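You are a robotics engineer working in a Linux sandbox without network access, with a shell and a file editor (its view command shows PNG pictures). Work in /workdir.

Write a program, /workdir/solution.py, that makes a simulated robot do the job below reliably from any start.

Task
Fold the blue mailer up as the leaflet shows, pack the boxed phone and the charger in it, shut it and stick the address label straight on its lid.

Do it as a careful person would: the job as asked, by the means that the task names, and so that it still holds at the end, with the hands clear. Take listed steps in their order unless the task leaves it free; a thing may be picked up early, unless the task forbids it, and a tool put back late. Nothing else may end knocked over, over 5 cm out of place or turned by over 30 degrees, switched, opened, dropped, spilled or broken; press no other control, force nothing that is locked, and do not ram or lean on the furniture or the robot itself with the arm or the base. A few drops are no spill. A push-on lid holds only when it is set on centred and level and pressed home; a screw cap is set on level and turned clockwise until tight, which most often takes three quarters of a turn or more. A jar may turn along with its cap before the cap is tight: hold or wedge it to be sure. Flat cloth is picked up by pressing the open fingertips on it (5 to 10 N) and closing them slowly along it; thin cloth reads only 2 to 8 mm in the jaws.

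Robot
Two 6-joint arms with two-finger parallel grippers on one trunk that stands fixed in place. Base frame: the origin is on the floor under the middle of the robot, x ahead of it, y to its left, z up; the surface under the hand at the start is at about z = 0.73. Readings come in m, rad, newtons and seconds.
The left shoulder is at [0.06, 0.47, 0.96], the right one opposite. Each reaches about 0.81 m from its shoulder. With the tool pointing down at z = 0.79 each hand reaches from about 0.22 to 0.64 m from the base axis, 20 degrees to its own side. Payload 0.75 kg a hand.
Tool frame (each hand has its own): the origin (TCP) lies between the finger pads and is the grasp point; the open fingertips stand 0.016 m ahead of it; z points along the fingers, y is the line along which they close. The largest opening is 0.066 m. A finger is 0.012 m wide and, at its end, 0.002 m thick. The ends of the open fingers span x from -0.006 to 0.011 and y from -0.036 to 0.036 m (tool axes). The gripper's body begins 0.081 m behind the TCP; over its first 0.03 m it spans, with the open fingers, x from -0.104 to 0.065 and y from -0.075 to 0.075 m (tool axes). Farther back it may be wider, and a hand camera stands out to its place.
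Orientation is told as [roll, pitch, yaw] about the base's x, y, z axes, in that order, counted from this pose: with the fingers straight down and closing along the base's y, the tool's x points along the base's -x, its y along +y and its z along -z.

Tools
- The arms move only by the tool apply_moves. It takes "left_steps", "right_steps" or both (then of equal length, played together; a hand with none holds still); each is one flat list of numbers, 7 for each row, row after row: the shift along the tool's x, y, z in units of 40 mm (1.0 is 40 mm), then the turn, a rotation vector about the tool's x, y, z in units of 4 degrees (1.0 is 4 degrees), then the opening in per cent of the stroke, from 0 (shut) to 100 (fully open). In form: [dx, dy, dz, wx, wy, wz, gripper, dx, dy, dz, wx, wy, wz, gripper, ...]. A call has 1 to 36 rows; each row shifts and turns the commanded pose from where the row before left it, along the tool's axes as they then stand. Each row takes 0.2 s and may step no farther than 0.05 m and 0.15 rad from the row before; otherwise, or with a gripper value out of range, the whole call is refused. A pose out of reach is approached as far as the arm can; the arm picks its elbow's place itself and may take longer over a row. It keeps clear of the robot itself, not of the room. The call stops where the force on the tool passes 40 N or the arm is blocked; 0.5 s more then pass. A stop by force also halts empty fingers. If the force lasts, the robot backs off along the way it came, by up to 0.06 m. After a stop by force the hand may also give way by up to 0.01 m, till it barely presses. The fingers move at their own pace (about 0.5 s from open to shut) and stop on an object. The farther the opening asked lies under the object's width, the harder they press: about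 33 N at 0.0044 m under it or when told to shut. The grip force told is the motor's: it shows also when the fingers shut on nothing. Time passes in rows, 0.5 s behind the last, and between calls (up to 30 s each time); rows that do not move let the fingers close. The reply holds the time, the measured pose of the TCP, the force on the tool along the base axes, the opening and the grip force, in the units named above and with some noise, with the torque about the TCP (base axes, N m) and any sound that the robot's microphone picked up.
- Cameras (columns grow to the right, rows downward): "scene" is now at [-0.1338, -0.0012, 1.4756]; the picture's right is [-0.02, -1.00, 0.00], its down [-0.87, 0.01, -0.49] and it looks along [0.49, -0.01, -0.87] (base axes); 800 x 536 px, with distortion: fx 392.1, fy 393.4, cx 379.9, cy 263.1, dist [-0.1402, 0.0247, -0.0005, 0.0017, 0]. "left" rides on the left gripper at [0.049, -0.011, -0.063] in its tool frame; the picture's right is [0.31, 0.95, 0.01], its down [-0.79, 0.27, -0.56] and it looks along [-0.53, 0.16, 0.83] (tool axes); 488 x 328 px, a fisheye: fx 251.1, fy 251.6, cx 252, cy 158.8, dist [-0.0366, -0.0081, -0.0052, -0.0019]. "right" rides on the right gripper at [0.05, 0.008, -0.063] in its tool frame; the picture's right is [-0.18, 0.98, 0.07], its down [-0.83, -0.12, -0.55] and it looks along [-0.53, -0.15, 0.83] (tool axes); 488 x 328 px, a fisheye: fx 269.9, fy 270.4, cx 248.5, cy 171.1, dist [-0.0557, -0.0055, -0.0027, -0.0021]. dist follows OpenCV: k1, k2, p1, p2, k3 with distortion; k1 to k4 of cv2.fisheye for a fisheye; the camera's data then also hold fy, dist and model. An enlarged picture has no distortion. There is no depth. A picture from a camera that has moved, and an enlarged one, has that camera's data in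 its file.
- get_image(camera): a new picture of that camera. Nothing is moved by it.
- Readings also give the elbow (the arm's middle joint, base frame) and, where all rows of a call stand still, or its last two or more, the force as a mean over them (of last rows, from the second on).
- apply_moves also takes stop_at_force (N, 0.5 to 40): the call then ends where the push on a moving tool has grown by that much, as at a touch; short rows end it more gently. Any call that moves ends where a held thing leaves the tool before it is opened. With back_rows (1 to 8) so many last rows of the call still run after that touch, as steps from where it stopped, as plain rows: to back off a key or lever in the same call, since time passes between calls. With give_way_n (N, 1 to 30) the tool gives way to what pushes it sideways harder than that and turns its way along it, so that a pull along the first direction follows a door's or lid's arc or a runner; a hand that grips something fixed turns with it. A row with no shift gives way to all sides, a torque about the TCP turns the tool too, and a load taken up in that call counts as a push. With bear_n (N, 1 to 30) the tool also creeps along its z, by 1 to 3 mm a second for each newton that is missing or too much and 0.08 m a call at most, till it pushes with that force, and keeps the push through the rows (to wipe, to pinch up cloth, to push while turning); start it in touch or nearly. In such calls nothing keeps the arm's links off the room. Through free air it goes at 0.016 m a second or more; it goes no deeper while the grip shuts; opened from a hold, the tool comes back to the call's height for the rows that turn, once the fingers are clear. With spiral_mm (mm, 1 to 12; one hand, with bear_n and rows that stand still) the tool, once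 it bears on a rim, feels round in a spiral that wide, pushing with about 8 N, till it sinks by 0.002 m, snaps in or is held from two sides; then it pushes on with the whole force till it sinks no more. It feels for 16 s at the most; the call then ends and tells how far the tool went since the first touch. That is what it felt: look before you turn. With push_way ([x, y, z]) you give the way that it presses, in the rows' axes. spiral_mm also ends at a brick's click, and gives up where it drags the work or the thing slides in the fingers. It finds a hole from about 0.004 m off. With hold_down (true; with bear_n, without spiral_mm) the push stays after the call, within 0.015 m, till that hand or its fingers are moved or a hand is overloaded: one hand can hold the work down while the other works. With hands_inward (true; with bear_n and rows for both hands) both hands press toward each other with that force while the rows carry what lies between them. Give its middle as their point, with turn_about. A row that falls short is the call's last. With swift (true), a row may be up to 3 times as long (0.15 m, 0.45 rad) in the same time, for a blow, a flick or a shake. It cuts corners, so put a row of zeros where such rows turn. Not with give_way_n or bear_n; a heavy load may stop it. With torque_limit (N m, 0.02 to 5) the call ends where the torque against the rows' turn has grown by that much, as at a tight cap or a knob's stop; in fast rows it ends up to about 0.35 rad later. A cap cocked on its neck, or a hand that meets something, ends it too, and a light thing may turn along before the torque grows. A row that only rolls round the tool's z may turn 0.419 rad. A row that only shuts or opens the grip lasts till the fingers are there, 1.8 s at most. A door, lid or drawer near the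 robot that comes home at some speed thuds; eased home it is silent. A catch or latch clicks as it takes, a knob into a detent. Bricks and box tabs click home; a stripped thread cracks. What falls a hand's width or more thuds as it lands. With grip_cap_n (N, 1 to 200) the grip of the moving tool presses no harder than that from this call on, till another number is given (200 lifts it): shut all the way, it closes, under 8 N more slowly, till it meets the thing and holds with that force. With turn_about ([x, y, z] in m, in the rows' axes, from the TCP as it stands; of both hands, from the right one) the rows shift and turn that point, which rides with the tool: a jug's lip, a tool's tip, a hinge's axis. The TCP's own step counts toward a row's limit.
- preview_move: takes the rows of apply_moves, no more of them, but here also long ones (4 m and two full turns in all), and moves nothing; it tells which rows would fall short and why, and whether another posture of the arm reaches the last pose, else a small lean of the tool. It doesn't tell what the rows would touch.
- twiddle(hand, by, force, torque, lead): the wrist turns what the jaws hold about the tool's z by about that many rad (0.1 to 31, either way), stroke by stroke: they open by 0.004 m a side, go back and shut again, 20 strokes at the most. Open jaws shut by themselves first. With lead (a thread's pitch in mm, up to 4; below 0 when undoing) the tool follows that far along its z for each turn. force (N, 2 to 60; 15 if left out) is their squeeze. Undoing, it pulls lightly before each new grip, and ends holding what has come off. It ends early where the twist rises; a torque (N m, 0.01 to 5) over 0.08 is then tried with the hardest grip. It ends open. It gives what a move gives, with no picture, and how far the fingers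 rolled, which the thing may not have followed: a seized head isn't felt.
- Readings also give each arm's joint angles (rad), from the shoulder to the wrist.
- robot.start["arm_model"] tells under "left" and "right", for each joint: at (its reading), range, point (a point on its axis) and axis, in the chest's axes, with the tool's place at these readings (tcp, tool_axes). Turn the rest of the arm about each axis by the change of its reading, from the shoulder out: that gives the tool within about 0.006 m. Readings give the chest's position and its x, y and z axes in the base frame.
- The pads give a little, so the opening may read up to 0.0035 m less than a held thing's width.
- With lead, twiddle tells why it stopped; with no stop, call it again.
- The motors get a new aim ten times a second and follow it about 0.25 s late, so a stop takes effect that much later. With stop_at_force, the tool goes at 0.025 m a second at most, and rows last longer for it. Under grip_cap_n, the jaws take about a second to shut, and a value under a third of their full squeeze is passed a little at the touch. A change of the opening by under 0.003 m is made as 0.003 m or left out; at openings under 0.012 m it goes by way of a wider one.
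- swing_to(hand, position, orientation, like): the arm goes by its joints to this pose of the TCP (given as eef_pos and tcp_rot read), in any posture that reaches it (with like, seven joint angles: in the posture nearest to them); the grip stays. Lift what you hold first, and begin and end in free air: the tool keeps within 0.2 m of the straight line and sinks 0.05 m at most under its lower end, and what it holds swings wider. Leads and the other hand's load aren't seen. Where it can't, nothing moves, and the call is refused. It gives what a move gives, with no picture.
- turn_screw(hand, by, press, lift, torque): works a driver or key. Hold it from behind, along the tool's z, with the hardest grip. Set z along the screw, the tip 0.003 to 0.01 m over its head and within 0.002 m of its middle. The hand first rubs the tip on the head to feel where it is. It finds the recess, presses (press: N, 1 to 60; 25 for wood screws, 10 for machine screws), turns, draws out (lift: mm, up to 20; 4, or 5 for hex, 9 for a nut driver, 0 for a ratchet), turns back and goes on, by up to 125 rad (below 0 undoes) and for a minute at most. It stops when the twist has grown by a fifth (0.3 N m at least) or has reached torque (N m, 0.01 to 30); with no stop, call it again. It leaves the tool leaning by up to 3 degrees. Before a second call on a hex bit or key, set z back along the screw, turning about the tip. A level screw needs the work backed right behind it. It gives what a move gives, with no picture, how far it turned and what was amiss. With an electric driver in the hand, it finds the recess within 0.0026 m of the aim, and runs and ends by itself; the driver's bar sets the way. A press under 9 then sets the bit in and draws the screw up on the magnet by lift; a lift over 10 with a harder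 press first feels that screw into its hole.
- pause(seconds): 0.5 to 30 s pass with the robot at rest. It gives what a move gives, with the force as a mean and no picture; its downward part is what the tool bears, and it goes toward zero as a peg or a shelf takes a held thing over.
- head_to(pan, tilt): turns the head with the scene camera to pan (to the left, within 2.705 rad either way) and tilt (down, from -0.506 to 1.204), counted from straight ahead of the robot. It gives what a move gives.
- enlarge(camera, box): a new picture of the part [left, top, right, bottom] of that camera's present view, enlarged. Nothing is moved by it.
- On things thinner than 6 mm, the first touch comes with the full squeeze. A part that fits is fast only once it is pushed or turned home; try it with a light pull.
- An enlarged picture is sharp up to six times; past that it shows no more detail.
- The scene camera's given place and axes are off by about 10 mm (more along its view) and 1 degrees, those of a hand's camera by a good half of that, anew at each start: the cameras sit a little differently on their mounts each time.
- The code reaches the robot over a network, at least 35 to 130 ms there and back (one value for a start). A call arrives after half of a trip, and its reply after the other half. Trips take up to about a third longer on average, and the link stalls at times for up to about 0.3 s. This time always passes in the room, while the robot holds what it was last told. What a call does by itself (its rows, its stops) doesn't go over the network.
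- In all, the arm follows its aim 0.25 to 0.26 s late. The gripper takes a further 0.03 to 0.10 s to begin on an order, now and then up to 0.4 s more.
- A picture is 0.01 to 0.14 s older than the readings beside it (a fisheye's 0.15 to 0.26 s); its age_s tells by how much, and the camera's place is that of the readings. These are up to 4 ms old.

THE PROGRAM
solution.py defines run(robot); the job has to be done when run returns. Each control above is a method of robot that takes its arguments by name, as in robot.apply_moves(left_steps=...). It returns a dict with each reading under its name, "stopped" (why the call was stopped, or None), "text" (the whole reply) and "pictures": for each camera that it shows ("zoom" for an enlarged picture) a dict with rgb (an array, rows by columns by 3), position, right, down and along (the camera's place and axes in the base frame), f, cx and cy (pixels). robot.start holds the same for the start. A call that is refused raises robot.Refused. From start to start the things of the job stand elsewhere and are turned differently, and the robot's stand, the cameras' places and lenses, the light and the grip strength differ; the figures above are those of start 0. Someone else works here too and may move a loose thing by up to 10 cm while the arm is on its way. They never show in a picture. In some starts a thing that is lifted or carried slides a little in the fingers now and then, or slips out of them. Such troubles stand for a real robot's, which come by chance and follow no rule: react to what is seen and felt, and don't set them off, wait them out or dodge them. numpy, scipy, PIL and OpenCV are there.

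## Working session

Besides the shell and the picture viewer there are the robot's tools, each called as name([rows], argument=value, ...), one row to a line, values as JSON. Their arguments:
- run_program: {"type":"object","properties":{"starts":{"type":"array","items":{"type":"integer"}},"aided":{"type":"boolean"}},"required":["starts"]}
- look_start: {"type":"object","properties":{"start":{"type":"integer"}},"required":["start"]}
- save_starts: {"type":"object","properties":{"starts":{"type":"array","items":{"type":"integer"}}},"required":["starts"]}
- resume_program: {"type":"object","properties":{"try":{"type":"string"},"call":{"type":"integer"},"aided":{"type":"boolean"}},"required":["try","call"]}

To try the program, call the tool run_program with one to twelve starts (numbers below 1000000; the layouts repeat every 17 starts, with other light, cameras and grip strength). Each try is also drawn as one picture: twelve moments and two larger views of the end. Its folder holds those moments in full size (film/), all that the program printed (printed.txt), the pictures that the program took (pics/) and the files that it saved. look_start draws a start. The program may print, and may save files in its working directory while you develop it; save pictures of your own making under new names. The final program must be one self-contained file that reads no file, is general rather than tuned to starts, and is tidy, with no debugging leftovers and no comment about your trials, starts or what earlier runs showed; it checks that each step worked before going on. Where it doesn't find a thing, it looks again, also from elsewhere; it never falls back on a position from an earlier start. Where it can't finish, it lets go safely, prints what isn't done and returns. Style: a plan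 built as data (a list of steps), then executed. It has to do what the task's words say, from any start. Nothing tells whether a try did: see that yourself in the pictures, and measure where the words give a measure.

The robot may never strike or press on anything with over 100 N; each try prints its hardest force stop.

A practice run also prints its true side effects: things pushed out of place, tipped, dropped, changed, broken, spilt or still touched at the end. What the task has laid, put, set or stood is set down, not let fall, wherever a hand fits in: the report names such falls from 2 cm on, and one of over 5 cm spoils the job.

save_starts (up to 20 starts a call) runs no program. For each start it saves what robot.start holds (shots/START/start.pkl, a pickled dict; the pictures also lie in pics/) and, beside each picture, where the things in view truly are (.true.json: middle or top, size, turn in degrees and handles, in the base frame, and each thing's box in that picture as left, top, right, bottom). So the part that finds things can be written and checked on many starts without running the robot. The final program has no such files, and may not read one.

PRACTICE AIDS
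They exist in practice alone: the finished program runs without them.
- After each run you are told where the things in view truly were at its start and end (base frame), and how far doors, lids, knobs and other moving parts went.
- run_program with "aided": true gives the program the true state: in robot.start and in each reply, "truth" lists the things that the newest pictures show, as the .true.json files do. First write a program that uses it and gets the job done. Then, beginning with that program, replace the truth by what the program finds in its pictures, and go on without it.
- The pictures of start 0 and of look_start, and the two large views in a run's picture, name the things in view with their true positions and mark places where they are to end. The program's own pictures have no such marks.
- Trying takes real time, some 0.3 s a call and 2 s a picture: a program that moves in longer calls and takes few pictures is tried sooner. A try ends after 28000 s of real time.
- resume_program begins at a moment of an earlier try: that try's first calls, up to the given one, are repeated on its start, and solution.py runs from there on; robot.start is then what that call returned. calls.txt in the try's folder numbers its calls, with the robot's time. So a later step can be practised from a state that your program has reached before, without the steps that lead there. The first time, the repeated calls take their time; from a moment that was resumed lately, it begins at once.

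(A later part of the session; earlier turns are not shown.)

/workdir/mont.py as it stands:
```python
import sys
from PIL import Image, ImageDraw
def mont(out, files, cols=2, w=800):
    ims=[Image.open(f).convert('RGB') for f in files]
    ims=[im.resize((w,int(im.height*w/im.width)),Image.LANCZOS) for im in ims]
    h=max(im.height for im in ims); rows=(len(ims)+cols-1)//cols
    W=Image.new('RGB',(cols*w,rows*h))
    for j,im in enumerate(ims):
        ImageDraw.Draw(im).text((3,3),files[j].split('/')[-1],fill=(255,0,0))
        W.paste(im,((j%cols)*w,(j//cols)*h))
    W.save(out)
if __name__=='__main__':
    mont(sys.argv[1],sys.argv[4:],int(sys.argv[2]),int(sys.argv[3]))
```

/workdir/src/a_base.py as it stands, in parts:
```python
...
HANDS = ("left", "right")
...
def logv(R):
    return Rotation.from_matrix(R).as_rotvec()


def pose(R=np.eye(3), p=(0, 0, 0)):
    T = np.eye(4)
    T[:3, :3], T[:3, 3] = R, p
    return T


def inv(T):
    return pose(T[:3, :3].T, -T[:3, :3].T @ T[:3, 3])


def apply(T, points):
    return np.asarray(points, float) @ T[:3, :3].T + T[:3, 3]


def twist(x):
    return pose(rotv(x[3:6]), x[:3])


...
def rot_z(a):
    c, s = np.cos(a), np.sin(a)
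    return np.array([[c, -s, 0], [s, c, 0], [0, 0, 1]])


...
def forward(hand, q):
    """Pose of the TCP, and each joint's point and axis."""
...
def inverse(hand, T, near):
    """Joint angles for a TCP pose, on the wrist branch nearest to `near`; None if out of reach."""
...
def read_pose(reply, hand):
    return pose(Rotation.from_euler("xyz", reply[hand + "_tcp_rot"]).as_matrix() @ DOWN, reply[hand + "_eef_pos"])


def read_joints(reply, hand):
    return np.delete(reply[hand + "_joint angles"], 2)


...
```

run_program(starts=[4,8], aided=true)

```text
start 4: the program ran to its end; ended at 106 s after 83 calls; force stops 0; side effects: none; picture: runs/003_start4/film.png
truly, at the start (base frame, m): blue mailer middle [0.355, -0.042, 0.727], turned -88.0 degrees; boxed phone middle [0.532, 0.398, 0.734], turned 56.0 degrees; blue mailer inside top [0.359, -0.042, 0.728], turned -88.0 degrees; charger middle [0.443, 0.217, 0.734], turned -104.0 degrees; address label middle [0.49, -0.326, 0.801], turned -93.0 degrees; blue mailer right outer wall middle [0.36, -0.165, 0.727], turned to -0.0 degrees (shut 90.0, open 0.0); blue mailer right wall top middle [0.362, -0.198, 0.727], turned to -0.0 degrees (shut 90.0, open 0.0); blue mailer right back ear middle [0.439, -0.151, 0.727], turned to 0.0 degrees (shut 90.0, open 0.0); blue mailer right inner wall middle [0.363, -0.23, 0.727], turned to -0.0 degrees (shut 90.0, open 0.0); blue mailer right front ear middle [0.28, -0.158, 0.727], turned to -0.0 degrees (shut 90.0, open 0.0); blue mailer back wall middle [0.436, -0.039, 0.727], turned to -0.0 degrees (shut 90.0, open 0.0); blue mailer right lid wing middle [0.52, -0.139, 0.727], turned to 0.0 degrees (shut 90.0, open 0.0); blue mailer left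 inner wall middle [0.348, 0.146, 0.727], turned to -0.0 degrees (shut 90.0, open 0.0); blue mailer front wall middle [0.275, -0.045, 0.727], turned to 0.0 degrees (shut 90.0, open 0.0); blue mailer left wall top middle [0.349, 0.114, 0.727], turned to -0.0 degrees (shut 90.0, open 0.0); blue mailer lid middle [0.516, -0.036, 0.727], turned to -0.0 degrees (shut 90.0, open 0.0)
truly, at the end (base frame, m): blue mailer middle [0.355, -0.042, 0.727], turned -88.0 degrees; boxed phone middle [0.532, 0.398, 0.734], turned 56.0 degrees; blue mailer inside top [0.359, -0.042, 0.728], turned -88.0 degrees; charger middle [0.443, 0.217, 0.734], turned -104.0 degrees; address label middle [0.49, -0.326, 0.801], turned -93.0 degrees; grey lead middle [0.371, 0.526, 0.728]; blue mailer right inner wall middle [0.363, -0.23, 0.727], turned to -0.0 degrees (shut 90.0, open 0.0); label feeder middle [0.535, -0.328, 0.763], turned -93.0 degrees; small grey plug middle [0.507, 0.484, 0.729], turned -122.0 degrees; blue mailer right wall top middle [0.362, -0.198, 0.727], turned to -0.0 degrees (shut 90.0, open 0.0); black lead middle [0.294, 0.603, 0.728]; small black plug middle [0.404, 0.604, 0.729], turned -85.0 degrees; blue mailer right outer wall middle [0.36, -0.165, 0.727], turned to -0.0 degrees (shut 90.0, open 0.0); blue mailer right front ear middle [0.28, -0.158, 0.727], turned to -0.0 degrees (shut 90.0, open 0.0); wide grey plug middle [0.467, 0.616, 0.73], turned -46.0 degrees; blue mailer left inner wall middle [0.348, 0.146, 0.727], turned to -0.0 degrees (shut 90.0, open 0.0)
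truly, parts that move: blue mailer right outer wall turns from 90 (shut) to 0 (open) degrees: -0 at the start, -0 to -0 on the way, -0 at the end; blue mailer right wall top turns from 90 (shut) to 0 (open) degrees: -0 at the start, -0 to -0 on the way, -0 at the end; blue mailer right back ear turns from 90 (shut) to 0 (open) degrees: 0 at the start, 0 to 0 on the way, 0 at the end; blue mailer right inner wall turns from 90 (shut) to 0 (open) degrees: -0 at the start, -0 to -0 on the way, -0 at the end; blue mailer right front ear turns from 90 (shut) to 0 (open) degrees: -0 at the start, -0 to -0 on the way, -0 at the end; blue mailer back wall turns from 90 (shut) to 0 (open) degrees: -0 at the start, -0 to -0 on the way, -0 at the end; blue mailer right lid wing turns from 90 (shut) to 0 (open) degrees: 0 at the start, 0 to 0 on the way, 0 at the end; blue mailer left inner wall turns from 90 (shut) to 0 (open) degrees: -0 at the start, -0 to -0 on the way, -0 at the end
 err [-2.6 -0.7 -7.5] [-0.4  0.9 -0.1] F [-7.8, -5.0, -1.6] q [ 0.585  0.721  1.021  0.089  1.477 -1.396] dq [0.002 0.01  0.008 0.001 0.    0.001]
5 right t 70.6 pos [ 0.4286 -0.1263  0.8056] err [ -4.3  -4.2 -19.9] [-1.7  1.6  0.2] F [2.9, 2.6, -2.2] q [0.737 0.534 1.754 0.08  0.475 0.897] dq [ 0.001  0.04  -0.002 -0.001  0.004 -0.003]
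6 right t 72.6 pos [ 0.3886 -0.1716  0.8293] err [ -7.6  -4.  -20.2] [-1.7  1.8 -0.2] F [-1.3, -1.5, -1.8] q [0.721 0.518 1.625 0.045 1.042 0.881] dq [ 0.006  0.037  0.014 -0.002 -0.007  0.007]
7 right t 76.5 pos [ 0.4845 -0.1116  0.8402] err [-3.5 -5.3 -9.3] [-1.   1.1 -0.4] F [-4.0, -5.0, 0.9] q [ 0.808  0.705  1.286 -0.365  0.979 -0.464] dq [-0.002  0.008  0.013  0.003  0.007  0.001]
8 right t 78.9 pos [ 0.3309 -0.1085  0.8236] err [ -1.7  -3.7 -18.9] [-1.9  1.2  0.1] F [2.2, 3.6, -3.3] q [ 0.979  0.532  1.625 -0.138  1.    -1.08 ] dq [-0.001  0.043 -0.004 -0.002 -0.001 -0.003]
9 right t 81.0 pos [ 0.416  -0.154   0.8556] err [ -4.1  -1.  -18.8] [-1.6  2.2  0.5] F [5.5, 3.4, -0.4] q [ 0.585  0.398  1.815  0.562  0.686 -1.848] dq [ 0.005  0.043 -0.007 -0.011  0.011  0.007]
10 right t 84.7 pos [ 0.3347 -0.2009  0.8882] err [ -0.5  -0.8 -12.2] [-1.1  1.3  0.3] F [4.2, 3.0, -1.4] q [ 0.55   0.192  2.002  0.559  0.944 -0.25 ] dq [ 0.001  0.034 -0.005 -0.007  0.001 -0.002]
11 right t 86.7 pos [ 0.3688 -0.1269  0.813 ] err [-2.5 -4.3 -5.8] [-0.7  0.5  0.4] F [-4.5, -3.6, 1.2] q [0.623 0.717 1.435 0.539 1.278 0.185] dq [-0.003  0.006  0.009 -0.008  0.002 -0.006]
12 right t 89.6 pos [ 0.4425 -0.1167  0.8273] err [ -2.1  -3.9 -12.7] [-1.   1.1 -0.3] F [1.0, 2.6, 0.4] q [ 0.909  0.632  1.511 -0.579  0.887  1.005] dq [-0.003  0.022  0.004  0.007  0.    -0.003]
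13 right t 91.8 pos [ 0.3628 -0.1668  0.8043] err [ -4.7  -3.1 -15.6] [-1.4  1.6  0.4] F [3.4, 4.1, -2.1] q [ 0.7    0.389  2.016  0.412  0.482 -0.382] dq [ 0.001  0.035 -0.     0.001  0.005 -0.006]
14 right t 93.9 pos [ 0.3184 -0.0823  0.8724] err [-2.1 -4.7 -6.4] [-0.8  0.5 -0. ] F [-4.2, -4.1, -0.2] q [ 0.778  0.459  1.653  0.581  1.04  -0.616] dq [-0.003  0.004  0.015 -0.005 -0.001 -0.002]
15 right t 96.5 pos [ 0.4632 -0.1614  0.8771] err [-4.1 -2.2 -6.1] [-0.6  0.5  0.4] F [-6.4, -2.0, 0.2] q [0.436 0.656 1.316 0.602 1.288 0.12 ] dq [ 0.001  0.002  0.015 -0.009 -0.002 -0.007]
16 right t 99.6 pos [ 0.3093 -0.1983  0.8639] err [ -0.7  -2.2 -12.5] [-1.5  1.6 -0.4] F [4.5, 3.9, -0.5] q [ 0.806  0.248  1.936  0.047  0.998 -0.328] dq [-0.004  0.039 -0.008  0.     0.008  0.   ]

start 8: the program ran to its end; ended at 104 s after 83 calls; force stops 0; side effects: none; picture: runs/003_start8/film.png
truly, at the start (base frame, m): blue mailer middle [0.338, 0.002, 0.728], turned -83.0 degrees; boxed phone middle [0.522, 0.42, 0.735], turned -39.0 degrees; blue mailer inside top [0.342, 0.002, 0.73], turned -83.0 degrees; charger middle [0.52, 0.267, 0.736], turned -76.0 degrees; address label middle [0.505, -0.302, 0.802], turned -90.0 degrees; blue mailer left inner wall middle [0.315, 0.188, 0.728], turned to -0.0 degrees (shut 90.0, open 0.0); blue mailer left wall top middle [0.319, 0.156, 0.728], turned to -0.0 degrees (shut 90.0, open 0.0); blue mailer left outer wall middle [0.323, 0.124, 0.728], turned to -0.0 degrees (shut 90.0, open 0.0); blue mailer left back ear middle [0.403, 0.123, 0.728], turned to 0.0 degrees (shut 90.0, open 0.0); blue mailer left lid wing middle [0.484, 0.124, 0.728], turned to 0.0 degrees (shut 90.0, open 0.0); blue mailer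 left front ear middle [0.245, 0.103, 0.728], turned to -0.0 degrees (shut 90.0, open 0.0); blue mailer back wall middle [0.418, 0.012, 0.728], turned to -0.0 degrees (shut 90.0, open 0.0); blue mailer right front ear middle [0.273, -0.12, 0.728], turned to -0.0 degrees (shut 90.0, open 0.0); blue mailer front wall middle [0.258, -0.008, 0.728], turned to 0.0 degrees (shut 90.0, open 0.0); blue mailer right outer wall middle [0.353, -0.12, 0.728], turned to -0.0 degrees (shut 90.0, open 0.0); blue mailer lid middle [0.497, 0.021, 0.728], turned to -0.0 degrees (shut 90.0, open 0.0)
truly, at the end (base frame, m): blue mailer middle [0.338, 0.002, 0.728], turned -83.0 degrees; boxed phone middle [0.522, 0.42, 0.735], turned -39.0 degrees; blue mailer inside top [0.342, 0.002, 0.73], turned -83.0 degrees; charger middle [0.52, 0.267, 0.736], turned -76.0 degrees; address label middle [0.505, -0.302, 0.802], turned -90.0 degrees; grey lead middle [0.335, 0.514, 0.729]; small grey plug middle [0.434, 0.488, 0.731], turned -40.0 degrees; blue mailer left inner wall middle [0.315, 0.188, 0.728], turned to -0.0 degrees (shut 90.0, open 0.0); label feeder middle [0.55, -0.302, 0.764], turned -90.0 degrees; blue mailer right inner wall middle [0.361, -0.185, 0.728], turned to -0.0 degrees (shut 90.0, open 0.0); wide grey plug middle [0.472, 0.58, 0.731], turned -88.0 degrees; blue mailer left wall top middle [0.319, 0.156, 0.728], turned to -0.0 degrees (shut 90.0, open 0.0); blue mailer right wall top middle [0.357, -0.153, 0.728], turned to -0.0 degrees (shut 90.0, open 0.0); small black plug middle [0.482, 0.612, 0.731], turned -128.0 degrees; blue mailer left outer wall middle [0.323, 0.124, 0.728], turned to -0.0 degrees (shut 90.0, open 0.0); blue mailer right outer wall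 middle [0.353, -0.12, 0.728], turned to -0.0 degrees (shut 90.0, open 0.0)
truly, parts that move: blue mailer left inner wall turns from 90 (shut) to 0 (open) degrees: -0 at the start, -0 to -0 on the way, -0 at the end; blue mailer left wall top turns from 90 (shut) to 0 (open) degrees: -0 at the start, -0 to -0 on the way, -0 at the end; blue mailer left outer wall turns from 90 (shut) to 0 (open) degrees: -0 at the start, -0 to -0 on the way, -0 at the end; blue mailer left back ear turns from 90 (shut) to 0 (open) degrees: 0 at the start, 0 to 0 on the way, 0 at the end; blue mailer left lid wing turns from 90 (shut) to 0 (open) degrees: 0 at the start, 0 to 0 on the way, 0 at the end; blue mailer left front ear turns from 90 (shut) to 0 (open) degrees: -0 at the start, -0 to -0 on the way, -0 at the end; blue mailer back wall turns from 90 (shut) to 0 (open) degrees: -0 at the start, -0 to -0 on the way, -0 at the end; blue mailer right front ear turns from 90 (shut) to 0 (open) degrees: -0 at the start, -0 to -0 on the way, -0 at the end
4.9 -8. ] [-0.9  0.3 -0. ] F [-5.2, -5.5, 0.8] q [ 0.768  0.796  1.086  0.415  1.159 -0.058] dq [-0.002  0.004  0.016 -0.007 -0.002 -0.004]
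5 right t 67.8 pos [ 0.392  -0.1339  0.8764] err [ -3.3  -1.6 -21.5] [-1.5  2.   0.5] F [4.5, 3.1, -1.4] q [ 0.663  0.367  1.763  0.443  0.789 -0.051] dq [ 0.001  0.047 -0.     0.004 -0.    -0.014]
6 right t 70.0 pos [ 0.2999 -0.0306  0.8483] err [-0.  -0.1 -0.9] [-0.1  0.6  0. ] F [0.5, 0.9, 2.4] q [ 1.035  0.401  1.859  0.243  0.386 -0.182] dq [-0.003  0.003 -0.004  0.018  0.012 -0.017]
7 right t 72.8 pos [ 0.4684 -0.1236  0.8993] err [-3.9 -1.7 -5.7] [-0.4  0.9 -0.3] F [-7.5, -6.3, -0.9] q [ 0.667  0.766  0.929  0.098  1.515 -1.306] dq [-0.    -0.001  0.021  0.006 -0.003  0.004]
8 right t 77.2 pos [ 0.4125 -0.0838  0.8045] err [ -3.4  -5.7 -22. ] [-2.1  1.9  0.2] F [3.9, 4.4, -0.8] q [0.831 0.585 1.66  0.002 0.525 1.052] dq [-0.004  0.043 -0.004  0.009  0.012 -0.017]
9 right t 79.2 pos [ 0.3718 -0.1296  0.8315] err [ -7.4  -6.  -19. ] [-2.   1.6  0.2] F [-1.2, -1.5, -2.8] q [0.813 0.564 1.534 0.042 1.086 0.97 ] dq [ 0.004  0.031  0.017 -0.003 -0.002 -0.001]
10 right t 83.0 pos [ 0.4676 -0.0659  0.8422] err [-3.4 -3.6 -8.3] [-1.   1.  -0.2] F [-4.2, -5.1, 1.1] q [ 0.89   0.785  1.129 -0.365  1.075 -0.415] dq [ 0.     0.01   0.006  0.002  0.009 -0.001]
11 right t 85.4 pos [ 0.3137 -0.0681  0.8201] err [ -1.9  -7.3 -23.4] [-2.1  1.1  0.1] F [2.9, 4.5, -2.7] q [ 1.058  0.613  1.494 -0.136  1.063 -1.011] dq [-0.002  0.042  0.014 -0.004 -0.014 -0.004]
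12 right t 87.4 pos [ 0.3977 -0.1129  0.8538] err [ -5.4  -3.9 -21.6] [-1.8  1.8  0.5] F [4.4, 3.3, -2.3] q [ 0.693  0.426  1.773  0.511  0.649 -1.709] dq [ 0.002  0.039  0.008 -0.007  0.    -0.002]
13 right t 91.1 pos [ 0.3173 -0.1576  0.8863] err [ -0.9  -1.5 -15.1] [-1.2  1.1  0.4] F [3.9, 2.7, -2.2] q [ 0.677  0.225  1.96   0.557  0.895 -0.134] dq [ 0.001  0.037  0.    -0.004 -0.005 -0.01 ]
14 right t 93.1 pos [ 0.3532 -0.0836  0.8094] err [ -1.1  -5.  -10.4] [-0.9  0.2  0.1] F [-4.8, -4.1, 1.0] q [0.712 0.764 1.356 0.56  1.26  0.274] dq [-0.003  0.013  0.013 -0.006 -0.011 -0.009]
15 right t 95.9 pos [ 0.4276 -0.0742  0.8301] err [ -0.   -5.4 -10.9] [-1.1  0.9 -0.2] F [0.9, 1.8, 0.9] q [ 0.986  0.705  1.361 -0.555  0.986  1.025] dq [-0.006  0.018  0.002  0.006  0.001 -0.008]
16 right t 98.1 pos [ 0.3448 -0.1241  0.8038] err [ -5.7  -4.4 -17.1] [-1.7  1.6  0.4] F [2.5, 2.2, -2.1] q [ 0.817  0.429  1.943  0.321  0.485 -0.187] dq [ 0.003  0.035  0.003  0.001  0.004 -0.005]
```

```bash
cd /workdir; head -32 runs/003_start4/printed.txt | cut -c1-220; ls runs/003_start4; P=runs/003_start4/pics; python3 mont.py pics/a.png 4 400 $(ls $P/*_left.png | sed -n '2,7p;18,19p') $(ls $P/*_right.png | sed -n '2,7p;18,19p')
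```

```text
/workdir/runs/003_start4
[[ 0.      0.002  -0.0009 -0.0003]
 [ 0.002   0.     -0.0013 -0.0003]
 [ 0.001  -0.0013 -0.      0.0002]
 [ 0.      0.      0.      0.    ]]
[[ 0.      0.     -0.0013  0.0001]
 [ 0.0001 -0.     -0.0005 -0.0005]
 [ 0.0013 -0.0005  0.      0.0001]
 [ 0.      0.      0.      0.    ]]
zero left t 0.8 pos [0.3876 0.2387 0.9958] err [0.2 0.  0. ] [0. 0. 0.] F [-0.4, 0.4, -0.1] q [ 0.616  0.164  1.576 -0.002  1.415  0.614] dq [ 0.    -0.    -0.    -0.     0.001 -0.002]
zero left t 1.6 pos [0.3876 0.2387 0.9958] err [0.2 0.  0. ] [0. 0. 0.] F [-1.2, 1.6, -0.1] q [ 0.616  0.164  1.576 -0.002  1.415  0.614] dq [ 0.    -0.    -0.    -0.     0.001 -0.002]
zero left t 2.3 pos [0.3876 0.2387 0.9958] err [0.2 0.  0. ] [0. 0. 0.] F [-0.8, 1.5, 0.1] q [ 0.616  0.164  1.576 -0.002  1.415  0.614] dq [ 0.    -0.    -0.    -0.     0.001 -0.002]
swing left t 3.8 pos [0.33   0.3994 0.9433] err [ 0.  -0.6 -6.7] [ 0.5  1.5 -0.3] F [3.7, -0.7, -0.1] q [ 2.580e-01 -1.610e-01  2.152e+00 -2.000e-03  1.178e+00  2.530e-01] dq [ 0.004  0.028 -0.005 -0.002  0.005 -0.001]
[-0.08, 0.05, -0.02]
right_grip_width: 0.0659
right_grip_force: 0.0
right_joint angles: [0.752, 0.319, 0.0, 1.445, 0.0, 1.393, 0.752]
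right_elbow: [0.1698, -0.367, 1.226]
chest position: [-0.0, -0.0, 0.96]
chest axes: [[1.0, 0.0, 0.0], [0.0, 1.0, 0.0], [0.0, 0.0, 1.0]]
head pan, tilt: [0.054, 1.016]
swing right t 5.3 pos [ 0.3299 -0.3992  0.9438] err [-0.1  0.8 -6.2] [-0.4  1.4 -0.1] F [4.3, 1.2, 1.0] q [ 0.257 -0.162  2.152  0.     1.178  0.258] dq [ 0.003  0.027 -0.005  0.     0.005  0.004]
.18, -0.02]
right_grip_width: 0.0659
right_grip_force: 0.1
right_joint angles: [0.257, -0.162, 0.0, 2.152, 0.0, 1.178, 0.258]
right_elbow: [0.0699, -0.4671, 1.266]
chest position: [-0.0, -0.0, 0.96]
chest axes: [[1.0, -0.0001, 0.0], [0.0001, 1.0, 0.0], [0.0, 0.0, 1.0]]
head pan, tilt: [0.054, 1.016]
 left t 6.1 pos [0.3295 0.3999 0.9431] err [-0.5 -0.1 -6.9] [ 0.5  1.5 -0.2] F [5.0, -1.9, 1.9] q [ 2.570e-01 -1.620e-01  2.154e+00 -2.000e-03  1.178e+00  2.510e-01] dq [ 0.003  0.027 -0.003 -0.002  0.005 -0.003]
 right t 6.1 pos [ 0.3291 -0.3998  0.9436] err [-0.9  0.2 -6.4] [-0.4  1.4 -0.2] F [4.7, 1.2, -0.1] q [ 0.257 -0.164  2.155  0.     1.178  0.258] dq [ 0.003  0.025 -0.002  0.     0.005  0.004]
calls.txt
film
film.png
log.pkl
pics
printed.txt
solution.py
```

View /workdir/pics/a.png

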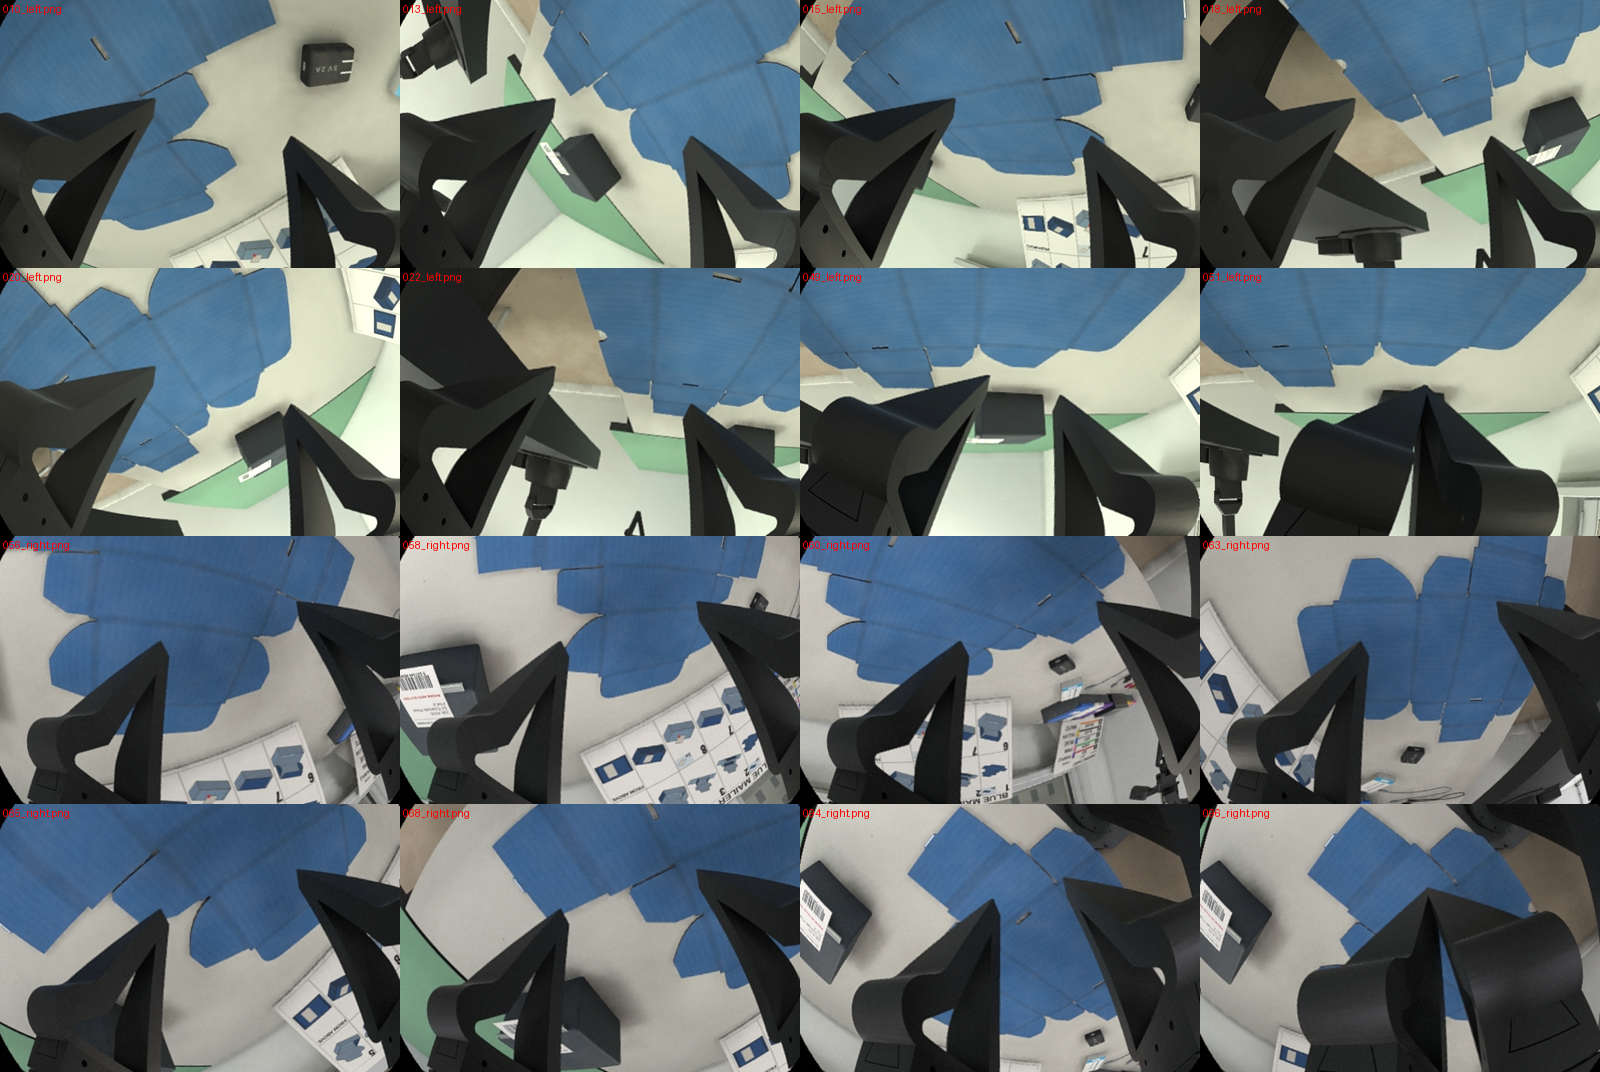

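```bash
cd /workdir; cat > src/b_cam.py <<'E'


class View:
    """One picture with its lens; T is the camera's pose (right, down, along)."""

    def __init__(self, picture):
        self.rgb = np.asarray(picture["rgb"], np.float32)
        axes = np.column_stack([picture[k] for k in ("right", "down", "along")])
        self.T = pose(Rotation.from_matrix(axes).as_matrix(), picture["position"])
        self.f = np.array([picture["f"], picture.get("fy") or picture["f"]], float)
        self.c = np.array([picture["cx"], picture["cy"]], float)
        self.fisheye = picture.get("model") == "fisheye"
        self.k = np.zeros(5) if picture.get("dist") is None else np.asarray(picture["dist"], float)
        self.size = np.array(self.rgb.shape[1::-1])

    def project(self, points, T=None):
        P = apply(inv(self.T if T is None else T), points)
        k = self.k
        if self.fisheye:
            r = np.hypot(P[..., 0], P[..., 1]) + 1e-12
            t = np.minimum(np.arctan2(r, P[..., 2]), 1.3)
            scale = t * (1 + t ** 2 * (k[0] + t ** 2 * (k[1] + t ** 2 * (k[2] + t ** 2 * k[3])))) / r
            return P[..., :2] * (scale * np.where(t < 1.3, 1, 3))[..., None] * self.f + self.c
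        x, y = np.moveaxis(P[..., :2] / np.maximum(P[..., 2:], 1e-3), -1, 0)
        r2 = np.minimum(x * x + y * y, 2.5)
        g = 1 + r2 * (k[0] + r2 * (k[1] + r2 * k[4]))
        return np.stack([x * g + 2 * k[2] * x * y + k[3] * (r2 + 2 * x * x),
                         y * g + 2 * k[3] * x * y + k[2] * (r2 + 2 * y * y)], -1) * self.f + self.c

    def rays(self, pixels):
        """Unit rays in the camera's own axes."""
        K = np.array([[self.f[0], 0, self.c[0]], [0, self.f[1], self.c[1]], [0, 0, 1]])
        pixels = np.asarray(pixels, float).reshape(-1, 1, 2)
        if self.fisheye:
            flat = cv2.fisheye.undistortPoints(pixels, K, self.k)
        else:
            flat = cv2.undistortPointsIter(pixels, K, self.k, None, None, (cv2.TERM_CRITERIA_COUNT, 20, 0))
        rays = np.column_stack([flat[:, 0], np.ones(len(flat))])
        return rays / np.linalg.norm(rays, axis=1, keepdims=True)

    def on_plane(self, pixels, z, T=None):
        T = self.T if T is None else T
        rays = self.rays(pixels) @ T[:3, :3].T
        return T[:3, 3] + rays * ((z - T[2, 3]) / np.minimum(rays[:, 2:], -0.02))

    def inside(self, pixels, margin=3):
        return ((pixels >= margin) & (pixels <= self.size - 1 - margin)).all(-1)


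def sample(image, pixels):
    pixels = np.asarray(pixels, np.float32)
    return cv2.remap(image, pixels[..., 0], pixels[..., 1], cv2.INTER_LINEAR, borderMode=cv2.BORDER_REPLICATE)


def blueness(rgb):
    return np.minimum(rgb[..., 2] - 0.5 * (rgb[..., 0] + rgb[..., 1]), 3.0 * (rgb[..., 2] - rgb[..., 1]))


def blue_mask(rgb):
    rgb = cv2.GaussianBlur(rgb, (0, 0), 1.0)
    return blueness(rgb) > 0.24 * rgb[..., 2] + 6
E
cat > exp/blank.py <<'E'
HALF=np.array([(-99,0),(-100.5,5.5),(-104.5,9.5),(-110,11),(-110,90),(-108.5,90),(-107,111.5),(-92.5,135.7),(-58,135.7),(-54.7,132),(-54.7,91),(-53,91),(-53,152.3),(-49.3,152.3),(-49,159),(-45.7,215),(-10,215),(10,215),(45.7,215),(49,159),(49.3,152.3),(53,152.3),(53,91),(54.7,91),(54.7,132),(58,135.7),(92.5,135.7),(107,111.5),(108.5,90),(110.4,90),(110.4,82),(113,82),(117,94),(123,104.5),(132.5,114.5),(143.5,123.5),(156,131.2),(186,131.2),(203.5,82.7),(210,82.7),(210,77),(242,77),(250,75.3),(257,70.7),(261.8,63.7),(263.5,56),(263.5,0)])/1000
OUT=np.vstack([HALF,HALF[-2:0:-1]*[1,-1]])
def edge_points(poly,step=0.004):
    P=[];D=[];I=[]
    for i,(a,b) in enumerate(zip(poly,np.roll(poly,-1,0))):
        L=np.linalg.norm(b-a)
        if L<0.006: continue
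        m=(a+b)/2
        if 0.052<abs(m[0])<0.056 and abs(m[1])<0.125: continue
        if abs(m[0])<0.002: continue
        n=max(1,int((L-0.003)/step))
        for s in (np.arange(n)+0.5)/n: P.append(a+(b-a)*(0.0015+s*(L-0.003))/L); D.append((b-a)/L); I.append(i)
    return np.c_[P,np.full(len(P),0.003)],np.c_[D,np.zeros(len(P))],np.array(I)
EP,ED,EI=edge_points(OUT); EN=np.c_[-ED[:,1],ED[:,0],0*ED[:,0]]
from scipy import ndimage
_m=np.zeros((1000,1000),'u1'); cv2.fillPoly(_m,[np.round(OUT*1000+500).astype('i4')],1); _m=cv2.morphologyEx(_m,cv2.MORPH_CLOSE,np.ones((4,4),'u1'))
SDF=((ndimage.distance_transform_edt(1-_m)-ndimage.distance_transform_edt(_m))/1000)
def sdf(P): return ndimage.map_coordinates(SDF,[P[:,1]*1000+500,P[:,0]*1000+500],order=1,mode='nearest')
def coarse(v,T):
    m=blue_mask(v.rgb).astype('u1'); m=cv2.morphologyEx(m,cv2.MORPH_CLOSE,np.ones((3,3),'u1'))
    cs=[c[:,0] for c in cv2.findContours(m,cv2.RETR_EXTERNAL,cv2.CHAIN_APPROX_NONE)[0] if cv2.contourArea(c)>1500]
    px=np.vstack(cs)[::3]; px=px[v.inside(px)]
    br=cv2.dilate(v.rgb[...,0],np.ones((9,9),'u1')); px=px[br[px[:,1],px[:,0]]>100]
    rays=v.rays(px)
    def res(x):
        C=T@twist(x); r=rays@C[:3,:3].T; d=(0.003-C[2,3])/np.minimum(r[:,2],-0.05)
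        return np.r_[sdf(C[:3,3]+r*d[:,None])/d*v.f[0]*np.sqrt(np.abs(r[:,2])),x[:3]/0.003,x[3:]/0.02]
    x=np.zeros(6)
    for fs in (10,3,1): x=least_squares(res,x,loss='cauchy',f_scale=fs,x_scale=[.01]*3+[.05]*3,diff_step=None).x
    return T@twist(x)
def measure(v,T,w):
    u=v.project(EP,T); t=v.project(EP+ED*1e-4,T)-u; o=v.project(EP+EN*1e-4,T)-u
    n=np.c_[-t[:,1],t[:,0]]; n/=np.linalg.norm(n,axis=1,keepdims=True)+1e-12; n*=np.sign((n*o).sum(1))[:,None]
    s=np.arange(-w-4,w+4.01,0.5); prof=sample(v.rgb,u[:,None]+s[None,:,None]*n[:,None]); f=blueness(prof)
    g=-ndimage.gaussian_filter1d(f,2,axis=1,order=1); k=g[:,8:-8].argmax(1)+8; i=np.arange(len(u))
    a,b,c=g[i,k-1],g[i,k],g[i,k+1]; d=s[k]+0.5*np.clip(0.5*(a-c)/(a-2*b+c-1e-9),-1,1)
    ok=v.inside(u,8)&(f[i,k-6]>0.24*prof[i,k-6,2]+6)&(f[i,k+7]<0.4*f[i,k-6])&(prof[i,k+8,0]>90)&(b>=a)&(b>=c)
    return np.where(ok)[0],(u+n*d[:,None])[ok],n[ok]
def fine(v,T):
    for w in (5,3,2):
        i,u,n=measure(v,T,w)
        r=least_squares(lambda x:((v.project(EP[i],T@twist(x))-u)*n).sum(1),np.zeros(6),loss='cauchy',f_scale=0.6,x_scale=[.01]*3+[.05]*3)
        T=T@twist(r.x)
    return T,(i,u,n),r.fun
E
cat > fit1.py <<'E'
exec(open('src/a_base.py').read()+open('src/b_cam.py').read()+open('exp/blank.py').read())
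import pickle,sys
from PIL import Image
np.set_printoptions(suppress=True,linewidth=200,precision=1)
def true_box(logs):
    loc={'':(0,0),' back wall':(81,0),' front wall':(-80.7,0),' lid':(160.4,0)}
    for s,k in(('left',1),('right',-1)):
        loc.update({f' {s} back ear':(79.7,112.5*k),f' {s} front ear':(-79.6,112.5*k),f' {s} inner wall':(0,188*k),f' {s} outer wall':(0,123*k),f' {s} wall top':(0,155.8*k),f' {s} lid wing':(160.8,103.5*k)})
    th={t['name']:t for l in logs for t in l['truth']}
    A=np.array([loc[n] for n in loc if 'blue mailer'+n in th])/1000; B=np.array([th['blue mailer'+n]['centre'] for n in loc if 'blue mailer'+n in th])
    a=A-A.mean(0);b=B[:,:2]-B[:,:2].mean(0); yaw=np.arctan2((a[:,0]*b[:,1]-a[:,1]*b[:,0]).sum(),(a*b).sum()); R=rot_z(yaw)
    z=np.mean([B[0,2]-0.0015,th['blue mailer']['foot_top_z'][0],th['blue mailer']['foot_top_z'][1]-0.003])
    return pose(R,[*(B[:,:2].mean(0)-R[:2,:2]@A.mean(0)),z])
if __name__=='__main__':
  for d in sys.argv[1:]:
    L=pickle.load(open(d+'/log.pkl','rb')); B=true_box(L); out=[]
    for l in L:
        if l['cam']=='scene': continue
        v=View(l['pic']); T0=inv(B)@v.T
        T,ms,r=fine(v,coarse(v,T0)); H=read_pose(l['reply'],l['cam']); H2=B@T@inv(v.T)@H
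        print(l['cam'],l['tag'],len(r),'%.2f'%np.median(abs(r)),(H2-H)[:3,3]*1000,np.degrees(logv(H2[:3,:3]@H[:3,:3].T)),np.degrees(logv(H[:3,:3].T@H2[:3,:3])))
        v.rgb=None
        out.append(dict(hand=l['cam'],v=v.__dict__,ms=ms,T=T,H=H,q=read_joints(l['reply'],l['cam']),cmd=l['cmd'][l['cam']],B=B,med=np.median(abs(r))))
    pickle.dump(out,open(d+'/fit.pkl','wb'))
E
python3 fit1.py runs/003_start4;  python3 fit1.py runs/003_start8 | awk 'NR%3==0'
```

```text
left 1 120 0.16 [ -0.5 -18.2   7.6] [ 0.9 -4.1 -2.5] [-2.9 -3.4  1.9]
left 2 119 0.18 [-4.4 -4.  -5.9] [ 2.8 -2.7 -1.6] [-3.   1.9  2.3]
left 3 172 0.18 [-10.4 -18.2   9. ] [ 0.2 -3.2 -3.6] [ 0.  -2.3  4.2]
left 4 142 0.11 [-8.9 -3.2  0.4] [ 1.4 -3.4 -2.2] [-0.9  2.2  3.6]
left 5 169 0.35 [-11.7 -10.    4.5] [ 2.7 -2.8 -2.6] [0.  1.8 4.3]
left 6 115 0.10 [-10.9   0.4  -2.8] [ 2.2 -2.8 -2.8] [0.1 2.8 3.6]
left 7 154 0.18 [-4.1 -8.8  2.3] [ 1.6 -3.6 -1. ] [-3.3  1.4  2. ]
left 8 213 0.18 [ -7.  -18.2   6.3] [ 0.5 -3.5 -2.9] [-3.5 -0.1  2.8]
left 9 162 0.17 [ -4.4 -22.5   7.7] [ 0.3 -4.3 -2.3] [-2.9 -3.6  1.5]
left 10 149 0.12 [-10.1   0.4  -5.5] [ 3.1 -2.7 -1.6] [0.4 3.7 2.5]
left 11 161 0.18 [-1.2 -5.3 -4. ] [ 3.4 -3.7 -0.8] [-3.7 -3.1  1.5]
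left 12 77 0.15 [-4.8 -4.2 -1. ] [ 0.8 -4.3 -1.4] [-1.2 -2.4  3.7]
left 13 98 0.14 [-8.1 -3.5 -0.4] [ 1.3 -3.2 -3.1] [-0.5  0.1  4.6]
left 14 159 0.22 [  1.4 -12.1   1. ] [ 1.  -4.2 -1.8] [-3.4 -2.6  1.8]
left 15 131 0.13 [-1.8 -9.  -0.4] [ 2.7 -4.6 -0.5] [-2.6 -4.1  2.2]
left 16 108 0.10 [-12.5  -3.7  -0.1] [ 1.9 -2.9 -2.5] [-0.5  1.1  4.1]
left g50 144 0.13 [-13.4  -4.4   0.5] [ 2.1 -3.  -2.3] [-0.6  1.3  4.1]
left g0 149 0.14 [-13.6  -4.2   0.6] [ 2.1 -3.  -2.2] [-0.7  1.3  4. ]
right 1 140 0.23 [-1.5  1.2  3.1] [ 0.  -2.3  1. ] [ 1.3 -1.3 -1.8]
right 2 156 0.20 [-3.3  1.6  7.1] [-0.7 -2.3  1.3] [ 1.3 -1.2 -2.2]
right 3 149 0.21 [-5.1  1.8  5.3] [ 0.2 -2.3  1.9] [ 0.7 -1.1 -2.6]
right 4 199 0.32 [-1.4  5.9  6. ] [-0.8 -2.   1.7] [ 1.5  1.7 -1.7]
right 5 114 0.12 [-6.6  5.3  7.7] [ 0.3 -2.4  1.8] [-1.2 -1.6 -2.3]
right 6 96 0.20 [-2.6  6.4  7.1] [ 0.6 -2.   1.9] [-0.9 -1.9 -1.9]
right 7 103 0.16 [-7.4  9.   6.3] [-0.3 -1.7  2.4] [ 1.7 -0.8 -2.2]
right 8 135 0.14 [-1.2  5.8  6.8] [ 0.  -1.1  2.8] [ 1.3  0.5 -2.7]
right 9 149 0.15 [ 1.  -1.7  5.8] [-1.3 -2.1  2.1] [ 0.3  1.4 -2.9]
right 10 215 0.22 [-1.3  0.2  3.9] [-0.4 -2.4  1.2] [ 1.4 -1.2 -2. ]
right 11 93 0.17 [-0.1  1.2  1.1] [-0.1 -2.2  1. ] [ 1.  -1.7 -1.5]
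right 12 77 0.15 [-10.   12.1   8. ] [ 0.5 -0.5  2.4] [-1.2 -1.1 -1.8]
right 13 125 0.19 [-4.3  2.4  7.7] [-0.5 -2.2  1.6] [ 1.2 -0.9 -2.2]
right 14 159 0.20 [-0.6  0.9  0.9] [-0.  -2.3  1.3] [ 1.7 -0.3 -2. ]
right 15 148 0.21 [-2.   1.1  3.1] [-0.9 -2.5  0.6] [ 1.4 -1.9 -1.5]
right 16 168 0.18 [-1.3  6.2  5.5] [ 0.3 -1.6  2. ] [ 1.3 -0.9 -2. ]
right g50 136 0.15 [-1.7  6.3  5.4] [ 0.2 -1.7  1.9] [ 1.4 -0.9 -1.9]
right g0 89 0.20 [-0.5  6.5  6.4] [ 0.2 -1.1  1.8] [ 1.  -0.6 -1.8]
left 3 180 0.20 [-10.9  -1.3   7.7] [-0.5  0.   0. ] [ 0.4 -0.2 -0.2]
left 6 173 0.15 [-4.3  8.   9. ] [-1.8  0.5 -0.7] [-0.2 -1.8  0.9]
left 9 220 0.20 [-8.4  3.1  7.4] [-0.5  1.  -0.4] [ 1.  -0.7  0.3]
left 12 162 0.15 [-12.4  -5.4   5.7] [-0.4  1.5 -0. ] [1.3 0.8 0.2]
left 15 125 0.19 [-5.5  9.2  7.6] [-2.7 -0.8 -1. ] [ 2.7 -1.   1.1]
left g0 125 0.20 [-6.4  7.1  6.4] [-0.7 -1.   0.3] [ 0.1 -1.3  0.3]
right 3 119 0.15 [6.3 6.3 3.1] [1.8 1.1 0.3] [-0.9 -1.7  0.9]
right 6 146 0.20 [ 9.5  5.2 -1.9] [ 0.7  1.6 -0.4] [-1.3  0.2  1.3]
right 9 90 0.24 [ 6.4 -1.7 -5. ] [ 1.   1.7 -0.3] [-0.6  1.8  0.3]
right 12 177 0.23 [ 1.4  8.4 -0.1] [1.1 1.8 0.2] [-1.  -1.7  0.7]
right 15 66 0.15 [10.8 -2.  -1.4] [ 0.2  2.6 -1.8] [-0.2  2.9  1.3]
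right g0 117 0.12 [ 8.8  5.4 -3.2] [ 1.   1.5 -0.8] [-1.4  0.3  1.3]
```

```bash
cd /workdir; cat > fit2.py <<'E'
exec(open('src/a_base.py').read()+open('src/b_cam.py').read()+open('exp/blank.py').read())
import pickle,sys
np.set_printoptions(suppress=True,linewidth=200,precision=2)
def grav(h,q):
    T,p,a=forward(h,q)
    ms=[(0.8,0.4*p[1]+0.6*p[2],2),(0.9,0.4*p[2]+0.6*p[3],3),(0.8,p[3]+0.08*T[:3,2],6)]
    tau=np.zeros(6)
    for m,c,n in ms: tau[:n]+=(np.cross(c-p[:n],[0,0,-9.81*m])*a[:n]).sum(1)
    return tau
for d in sys.argv[1:]:
  D=pickle.load(open(d+'/fit.pkl','rb'))
  for h in HANDS:
    S=[l for l in D if l['hand']==h]
    for l in S:
        v=View.__new__(View); v.__dict__=l['v']; l['V']=v; l['tau']=grav(h,l['q']); l['qq']=inverse(h,l['H'],l['q']); l['M']=inv(l['H'])@v.T
        l['dq']=l['qq']-inverse(h,l['cmd'],l['q'])
    for mode in ('off','off+B','grav','grav+sign','grav+dq'):
        def cam(x,l):
            q=l['qq']+x[:6]
            if 'grav' in mode: q=q+x[18:24]*l['tau']
            if 'sign' in mode: q=q+x[24:30]*np.tanh(l['tau']/0.05)
            if 'dq' in mode: q=q+x[24:30]*np.tanh((l['dq']-[0,0.022,0.006,0,0,0])/[0.002,0.015,0.008,0.005,0.005,0.005])
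            return (np.eye(4) if mode=='off' else twist(x[12:18]))@inv(l['B'])@forward(h,q)[0]@l['M']@twist(x[6:12])
        def res(x):
            return np.concatenate([((l['V'].project(EP[l['ms'][0]],cam(x,l))-l['ms'][1])*l['ms'][2]).sum(1) for l in S]+[x/0.02,x[12:18]/0.001*(mode!='off+B')])
        r=least_squares(res,np.zeros(30),loss='soft_l1',f_scale=1,x_scale=0.01); x=r.x
        E=np.array([apply(l['T'],inv(l['M'])[:3,3])-apply(cam(x,l),inv(l['M'])[:3,3]) for l in S])*1000
        print(d,h,mode,'med px %.2f'%np.median(abs(r.fun)),'tcp rms',np.sqrt((E**2).mean(0)))
        print('   off',np.degrees(x[:6]),'cam',x[6:9]*1000,np.degrees(x[9:12]))
        if mode=='off+B': print('   B',x[12:15]*1000,np.degrees(x[15:18]))
        if 'grav' in mode: print('   c',np.degrees(x[18:24]),np.degrees(x[24:]))
E
python3 fit2.py runs/003_start4 runs/003_start8
```

```text
runs/003_start4 left off med px 0.55 tcp rms [2.01 2.62 1.52]
   off [ 1.79  0.37 -0.08 -4.26 -1.9   1.14] cam [-5.18  4.68 -3.71] [-0.04 -0.21 -0.17]
runs/003_start4 left off+B med px 0.34 tcp rms [1.05 2.62 0.83]
   off [ 0.8   1.03 -0.68 -4.2  -1.48  1.01] cam [-2.11  6.23 -5.49] [-0.04 -0.77 -0.34]
   B [-9.03 -7.05  0.54] [ 0.2  -0.74 -0.32]
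runs/003_start4 left grav med px 0.34 tcp rms [1.1  2.52 0.88]
   off [ 1.23  1.14 -1.15 -4.22 -1.54  0.64] cam [-2.9   5.93 -5.44] [-0.12 -0.47 -0.63]
   c [ 0.   -0.04  0.2   0.12 -0.13  0.  ] [0. 0. 0. 0. 0. 0.]
runs/003_start4 left grav+sign med px 0.32 tcp rms [1.1  2.42 0.88]
   off [ 1.24  0.6  -0.63 -4.21 -1.53  0.69] cam [-2.93  6.15 -5.86] [-0.11 -0.5  -0.58]
   c [-0.   -0.04  0.23  0.27  0.04  0.  ] [ 0.    0.6  -0.63 -0.05 -0.05  0.  ]
runs/003_start4 left grav+dq med px 0.33 tcp rms [1.08 2.49 0.91]
   off [ 1.21  1.21 -1.25 -4.23 -1.54  0.61] cam [-2.98  5.77 -5.52] [-0.13 -0.47 -0.62]
   c [-0.   -0.04  0.2   0.17 -0.07 -0.  ] [ 0.02  0.01  0.01 -0.02 -0.03 -0.01]
runs/003_start4 right off med px 0.56 tcp rms [1.65 1.75 1.62]
   off [ 0.88 -0.04  0.55 -1.14 -2.01 -0.5 ] cam [-0.03  3.1  -6.73] [-0.03  0.36 -0.04]
runs/003_start4 right off+B med px 0.32 tcp rms [1.23 1.11 0.91]
   off [ 0.33  0.66 -0.42 -1.09 -1.81 -0.65] cam [-1.68  5.26 -7.17] [0.32 0.56 0.06]
   B [-7.52  1.79 -0.39] [-0.49 -0.49  0.12]
runs/003_start4 right grav med px 0.30 tcp rms [1.14 1.07 0.93]
   off [ 0.49  0.68 -0.44 -1.05 -1.71 -0.68] cam [-1.67  5.25 -7.61] [0.27 0.55 0.09]
   c [-0.   -0.    0.01  0.25 -0.33  0.  ] [0. 0. 0. 0. 0. 0.]
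runs/003_start4 right grav+sign med px 0.30 tcp rms [1.12 1.04 0.92]
   off [ 0.49  0.32 -0.2  -1.07 -1.75 -0.62] cam [-1.73  5.16 -7.48] [0.27 0.59 0.03]
   c [ 0.    0.    0.01  0.49 -0.27 -0.  ] [ 0.    0.32 -0.2  -0.07 -0.    0.  ]
runs/003_start4 right grav+dq med px 0.29 tcp rms [1.12 1.12 0.92]
   off [ 0.47  0.8  -0.56 -1.05 -1.71 -0.66] cam [-1.81  5.24 -7.55] [0.27 0.57 0.05]
   c [-0.   -0.01  0.01  0.07 -0.42  0.  ] [ 0.01 -0.01 -0.    0.04  0.03 -0.07]
runs/003_start8 left off med px 0.33 tcp rms [1.57 3.1  1.56]
   off [-0.28  0.07 -0.11  1.43 -0.47 -0.4 ] cam [ -1.96  -1.07 -12.26] [-0.08 -0.7   0.88]
runs/003_start8 left off+B med px 0.33 tcp rms [1.54 3.   1.32]
   off [-0.29  0.99 -0.57  1.4  -0.4  -0.64] cam [ -1.13  -0.51 -12.62] [-0.03 -0.81  0.78]
   B [-0.03 -1.    5.43] [-0.35 -0.4   0.3 ]
runs/003_start8 left grav med px 0.32 tcp rms [1.53 3.12 1.3 ]
   off [-0.49  0.09 -0.34  1.43 -0.44 -0.83] cam [ -1.3   -0.73 -12.46] [-0.03 -0.68  0.6 ]
   c [ 0.    0.02  0.08  0.14 -0.07  0.  ] [0. 0. 0. 0. 0. 0.]
runs/003_start8 left grav+sign med px 0.33 tcp rms [1.53 3.12 1.31]
   off [-0.47  0.   -0.17  1.43 -0.47 -0.76] cam [ -1.28  -0.72 -12.36] [-0.03 -0.7   0.63]
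   c [0.   0.02 0.1  0.06 0.28 0.  ] [-0.    0.   -0.17  0.02 -0.06  0.  ]
runs/003_start8 left grav+dq med px 0.31 tcp rms [1.51 3.12 1.31]
   off [-0.47 -0.09 -0.2   1.45 -0.44 -0.8 ] cam [ -1.23  -0.62 -12.53] [-0.02 -0.69  0.61]
   c [ 0.    0.02  0.08  0.23 -0.18 -0.  ] [-0.02 -0.02 -0.02 -0.07  0.   -0.05]
runs/003_start8 right off med px 0.34 tcp rms [0.95 1.56 0.95]
   off [-0.69  0.26 -0.63  1.91  1.15 -0.31] cam [0.77 2.83 9.34] [-0.1   0.59 -0.45]
runs/003_start8 right off+B med px 0.33 tcp rms [0.76 1.46 0.93]
   off [-0.42  0.01 -0.27  1.89  1.09 -0.5 ] cam [0.82 2.18 9.26] [-0.23  0.53 -0.36]
   B [ 3.5  -0.4   0.04] [-0.02  0.14 -0.31]
runs/003_start8 right grav med px 0.33 tcp rms [0.75 1.45 0.93]
   off [-0.74  0.06 -0.29  1.9   1.15 -0.49] cam [0.77 2.4  8.88] [-0.23  0.55 -0.36]
   c [-0.   -0.   -0.    0.   -0.19  0.  ] [0. 0. 0. 0. 0. 0.]
runs/003_start8 right grav+sign med px 0.32 tcp rms [0.75 1.45 0.93]
   off [-0.73  0.03 -0.14  1.9   1.14 -0.5 ] cam [0.79 2.38 8.92] [-0.23  0.54 -0.36]
   c [-0.   -0.   -0.    0.09 -0.22  0.  ] [ 0.    0.03 -0.14 -0.02  0.01  0.  ]
runs/003_start8 right grav+dq med px 0.32 tcp rms [0.75 1.46 0.92]
   off [-0.77 -0.12 -0.1   1.9   1.2  -0.57] cam [0.78 2.56 8.61] [-0.24  0.53 -0.33]
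   c [ 0.    0.01 -0.02  0.11 -0.25 -0.  ] [-0.02 -0.    0.02 -0.02  0.01 -0.05]
```

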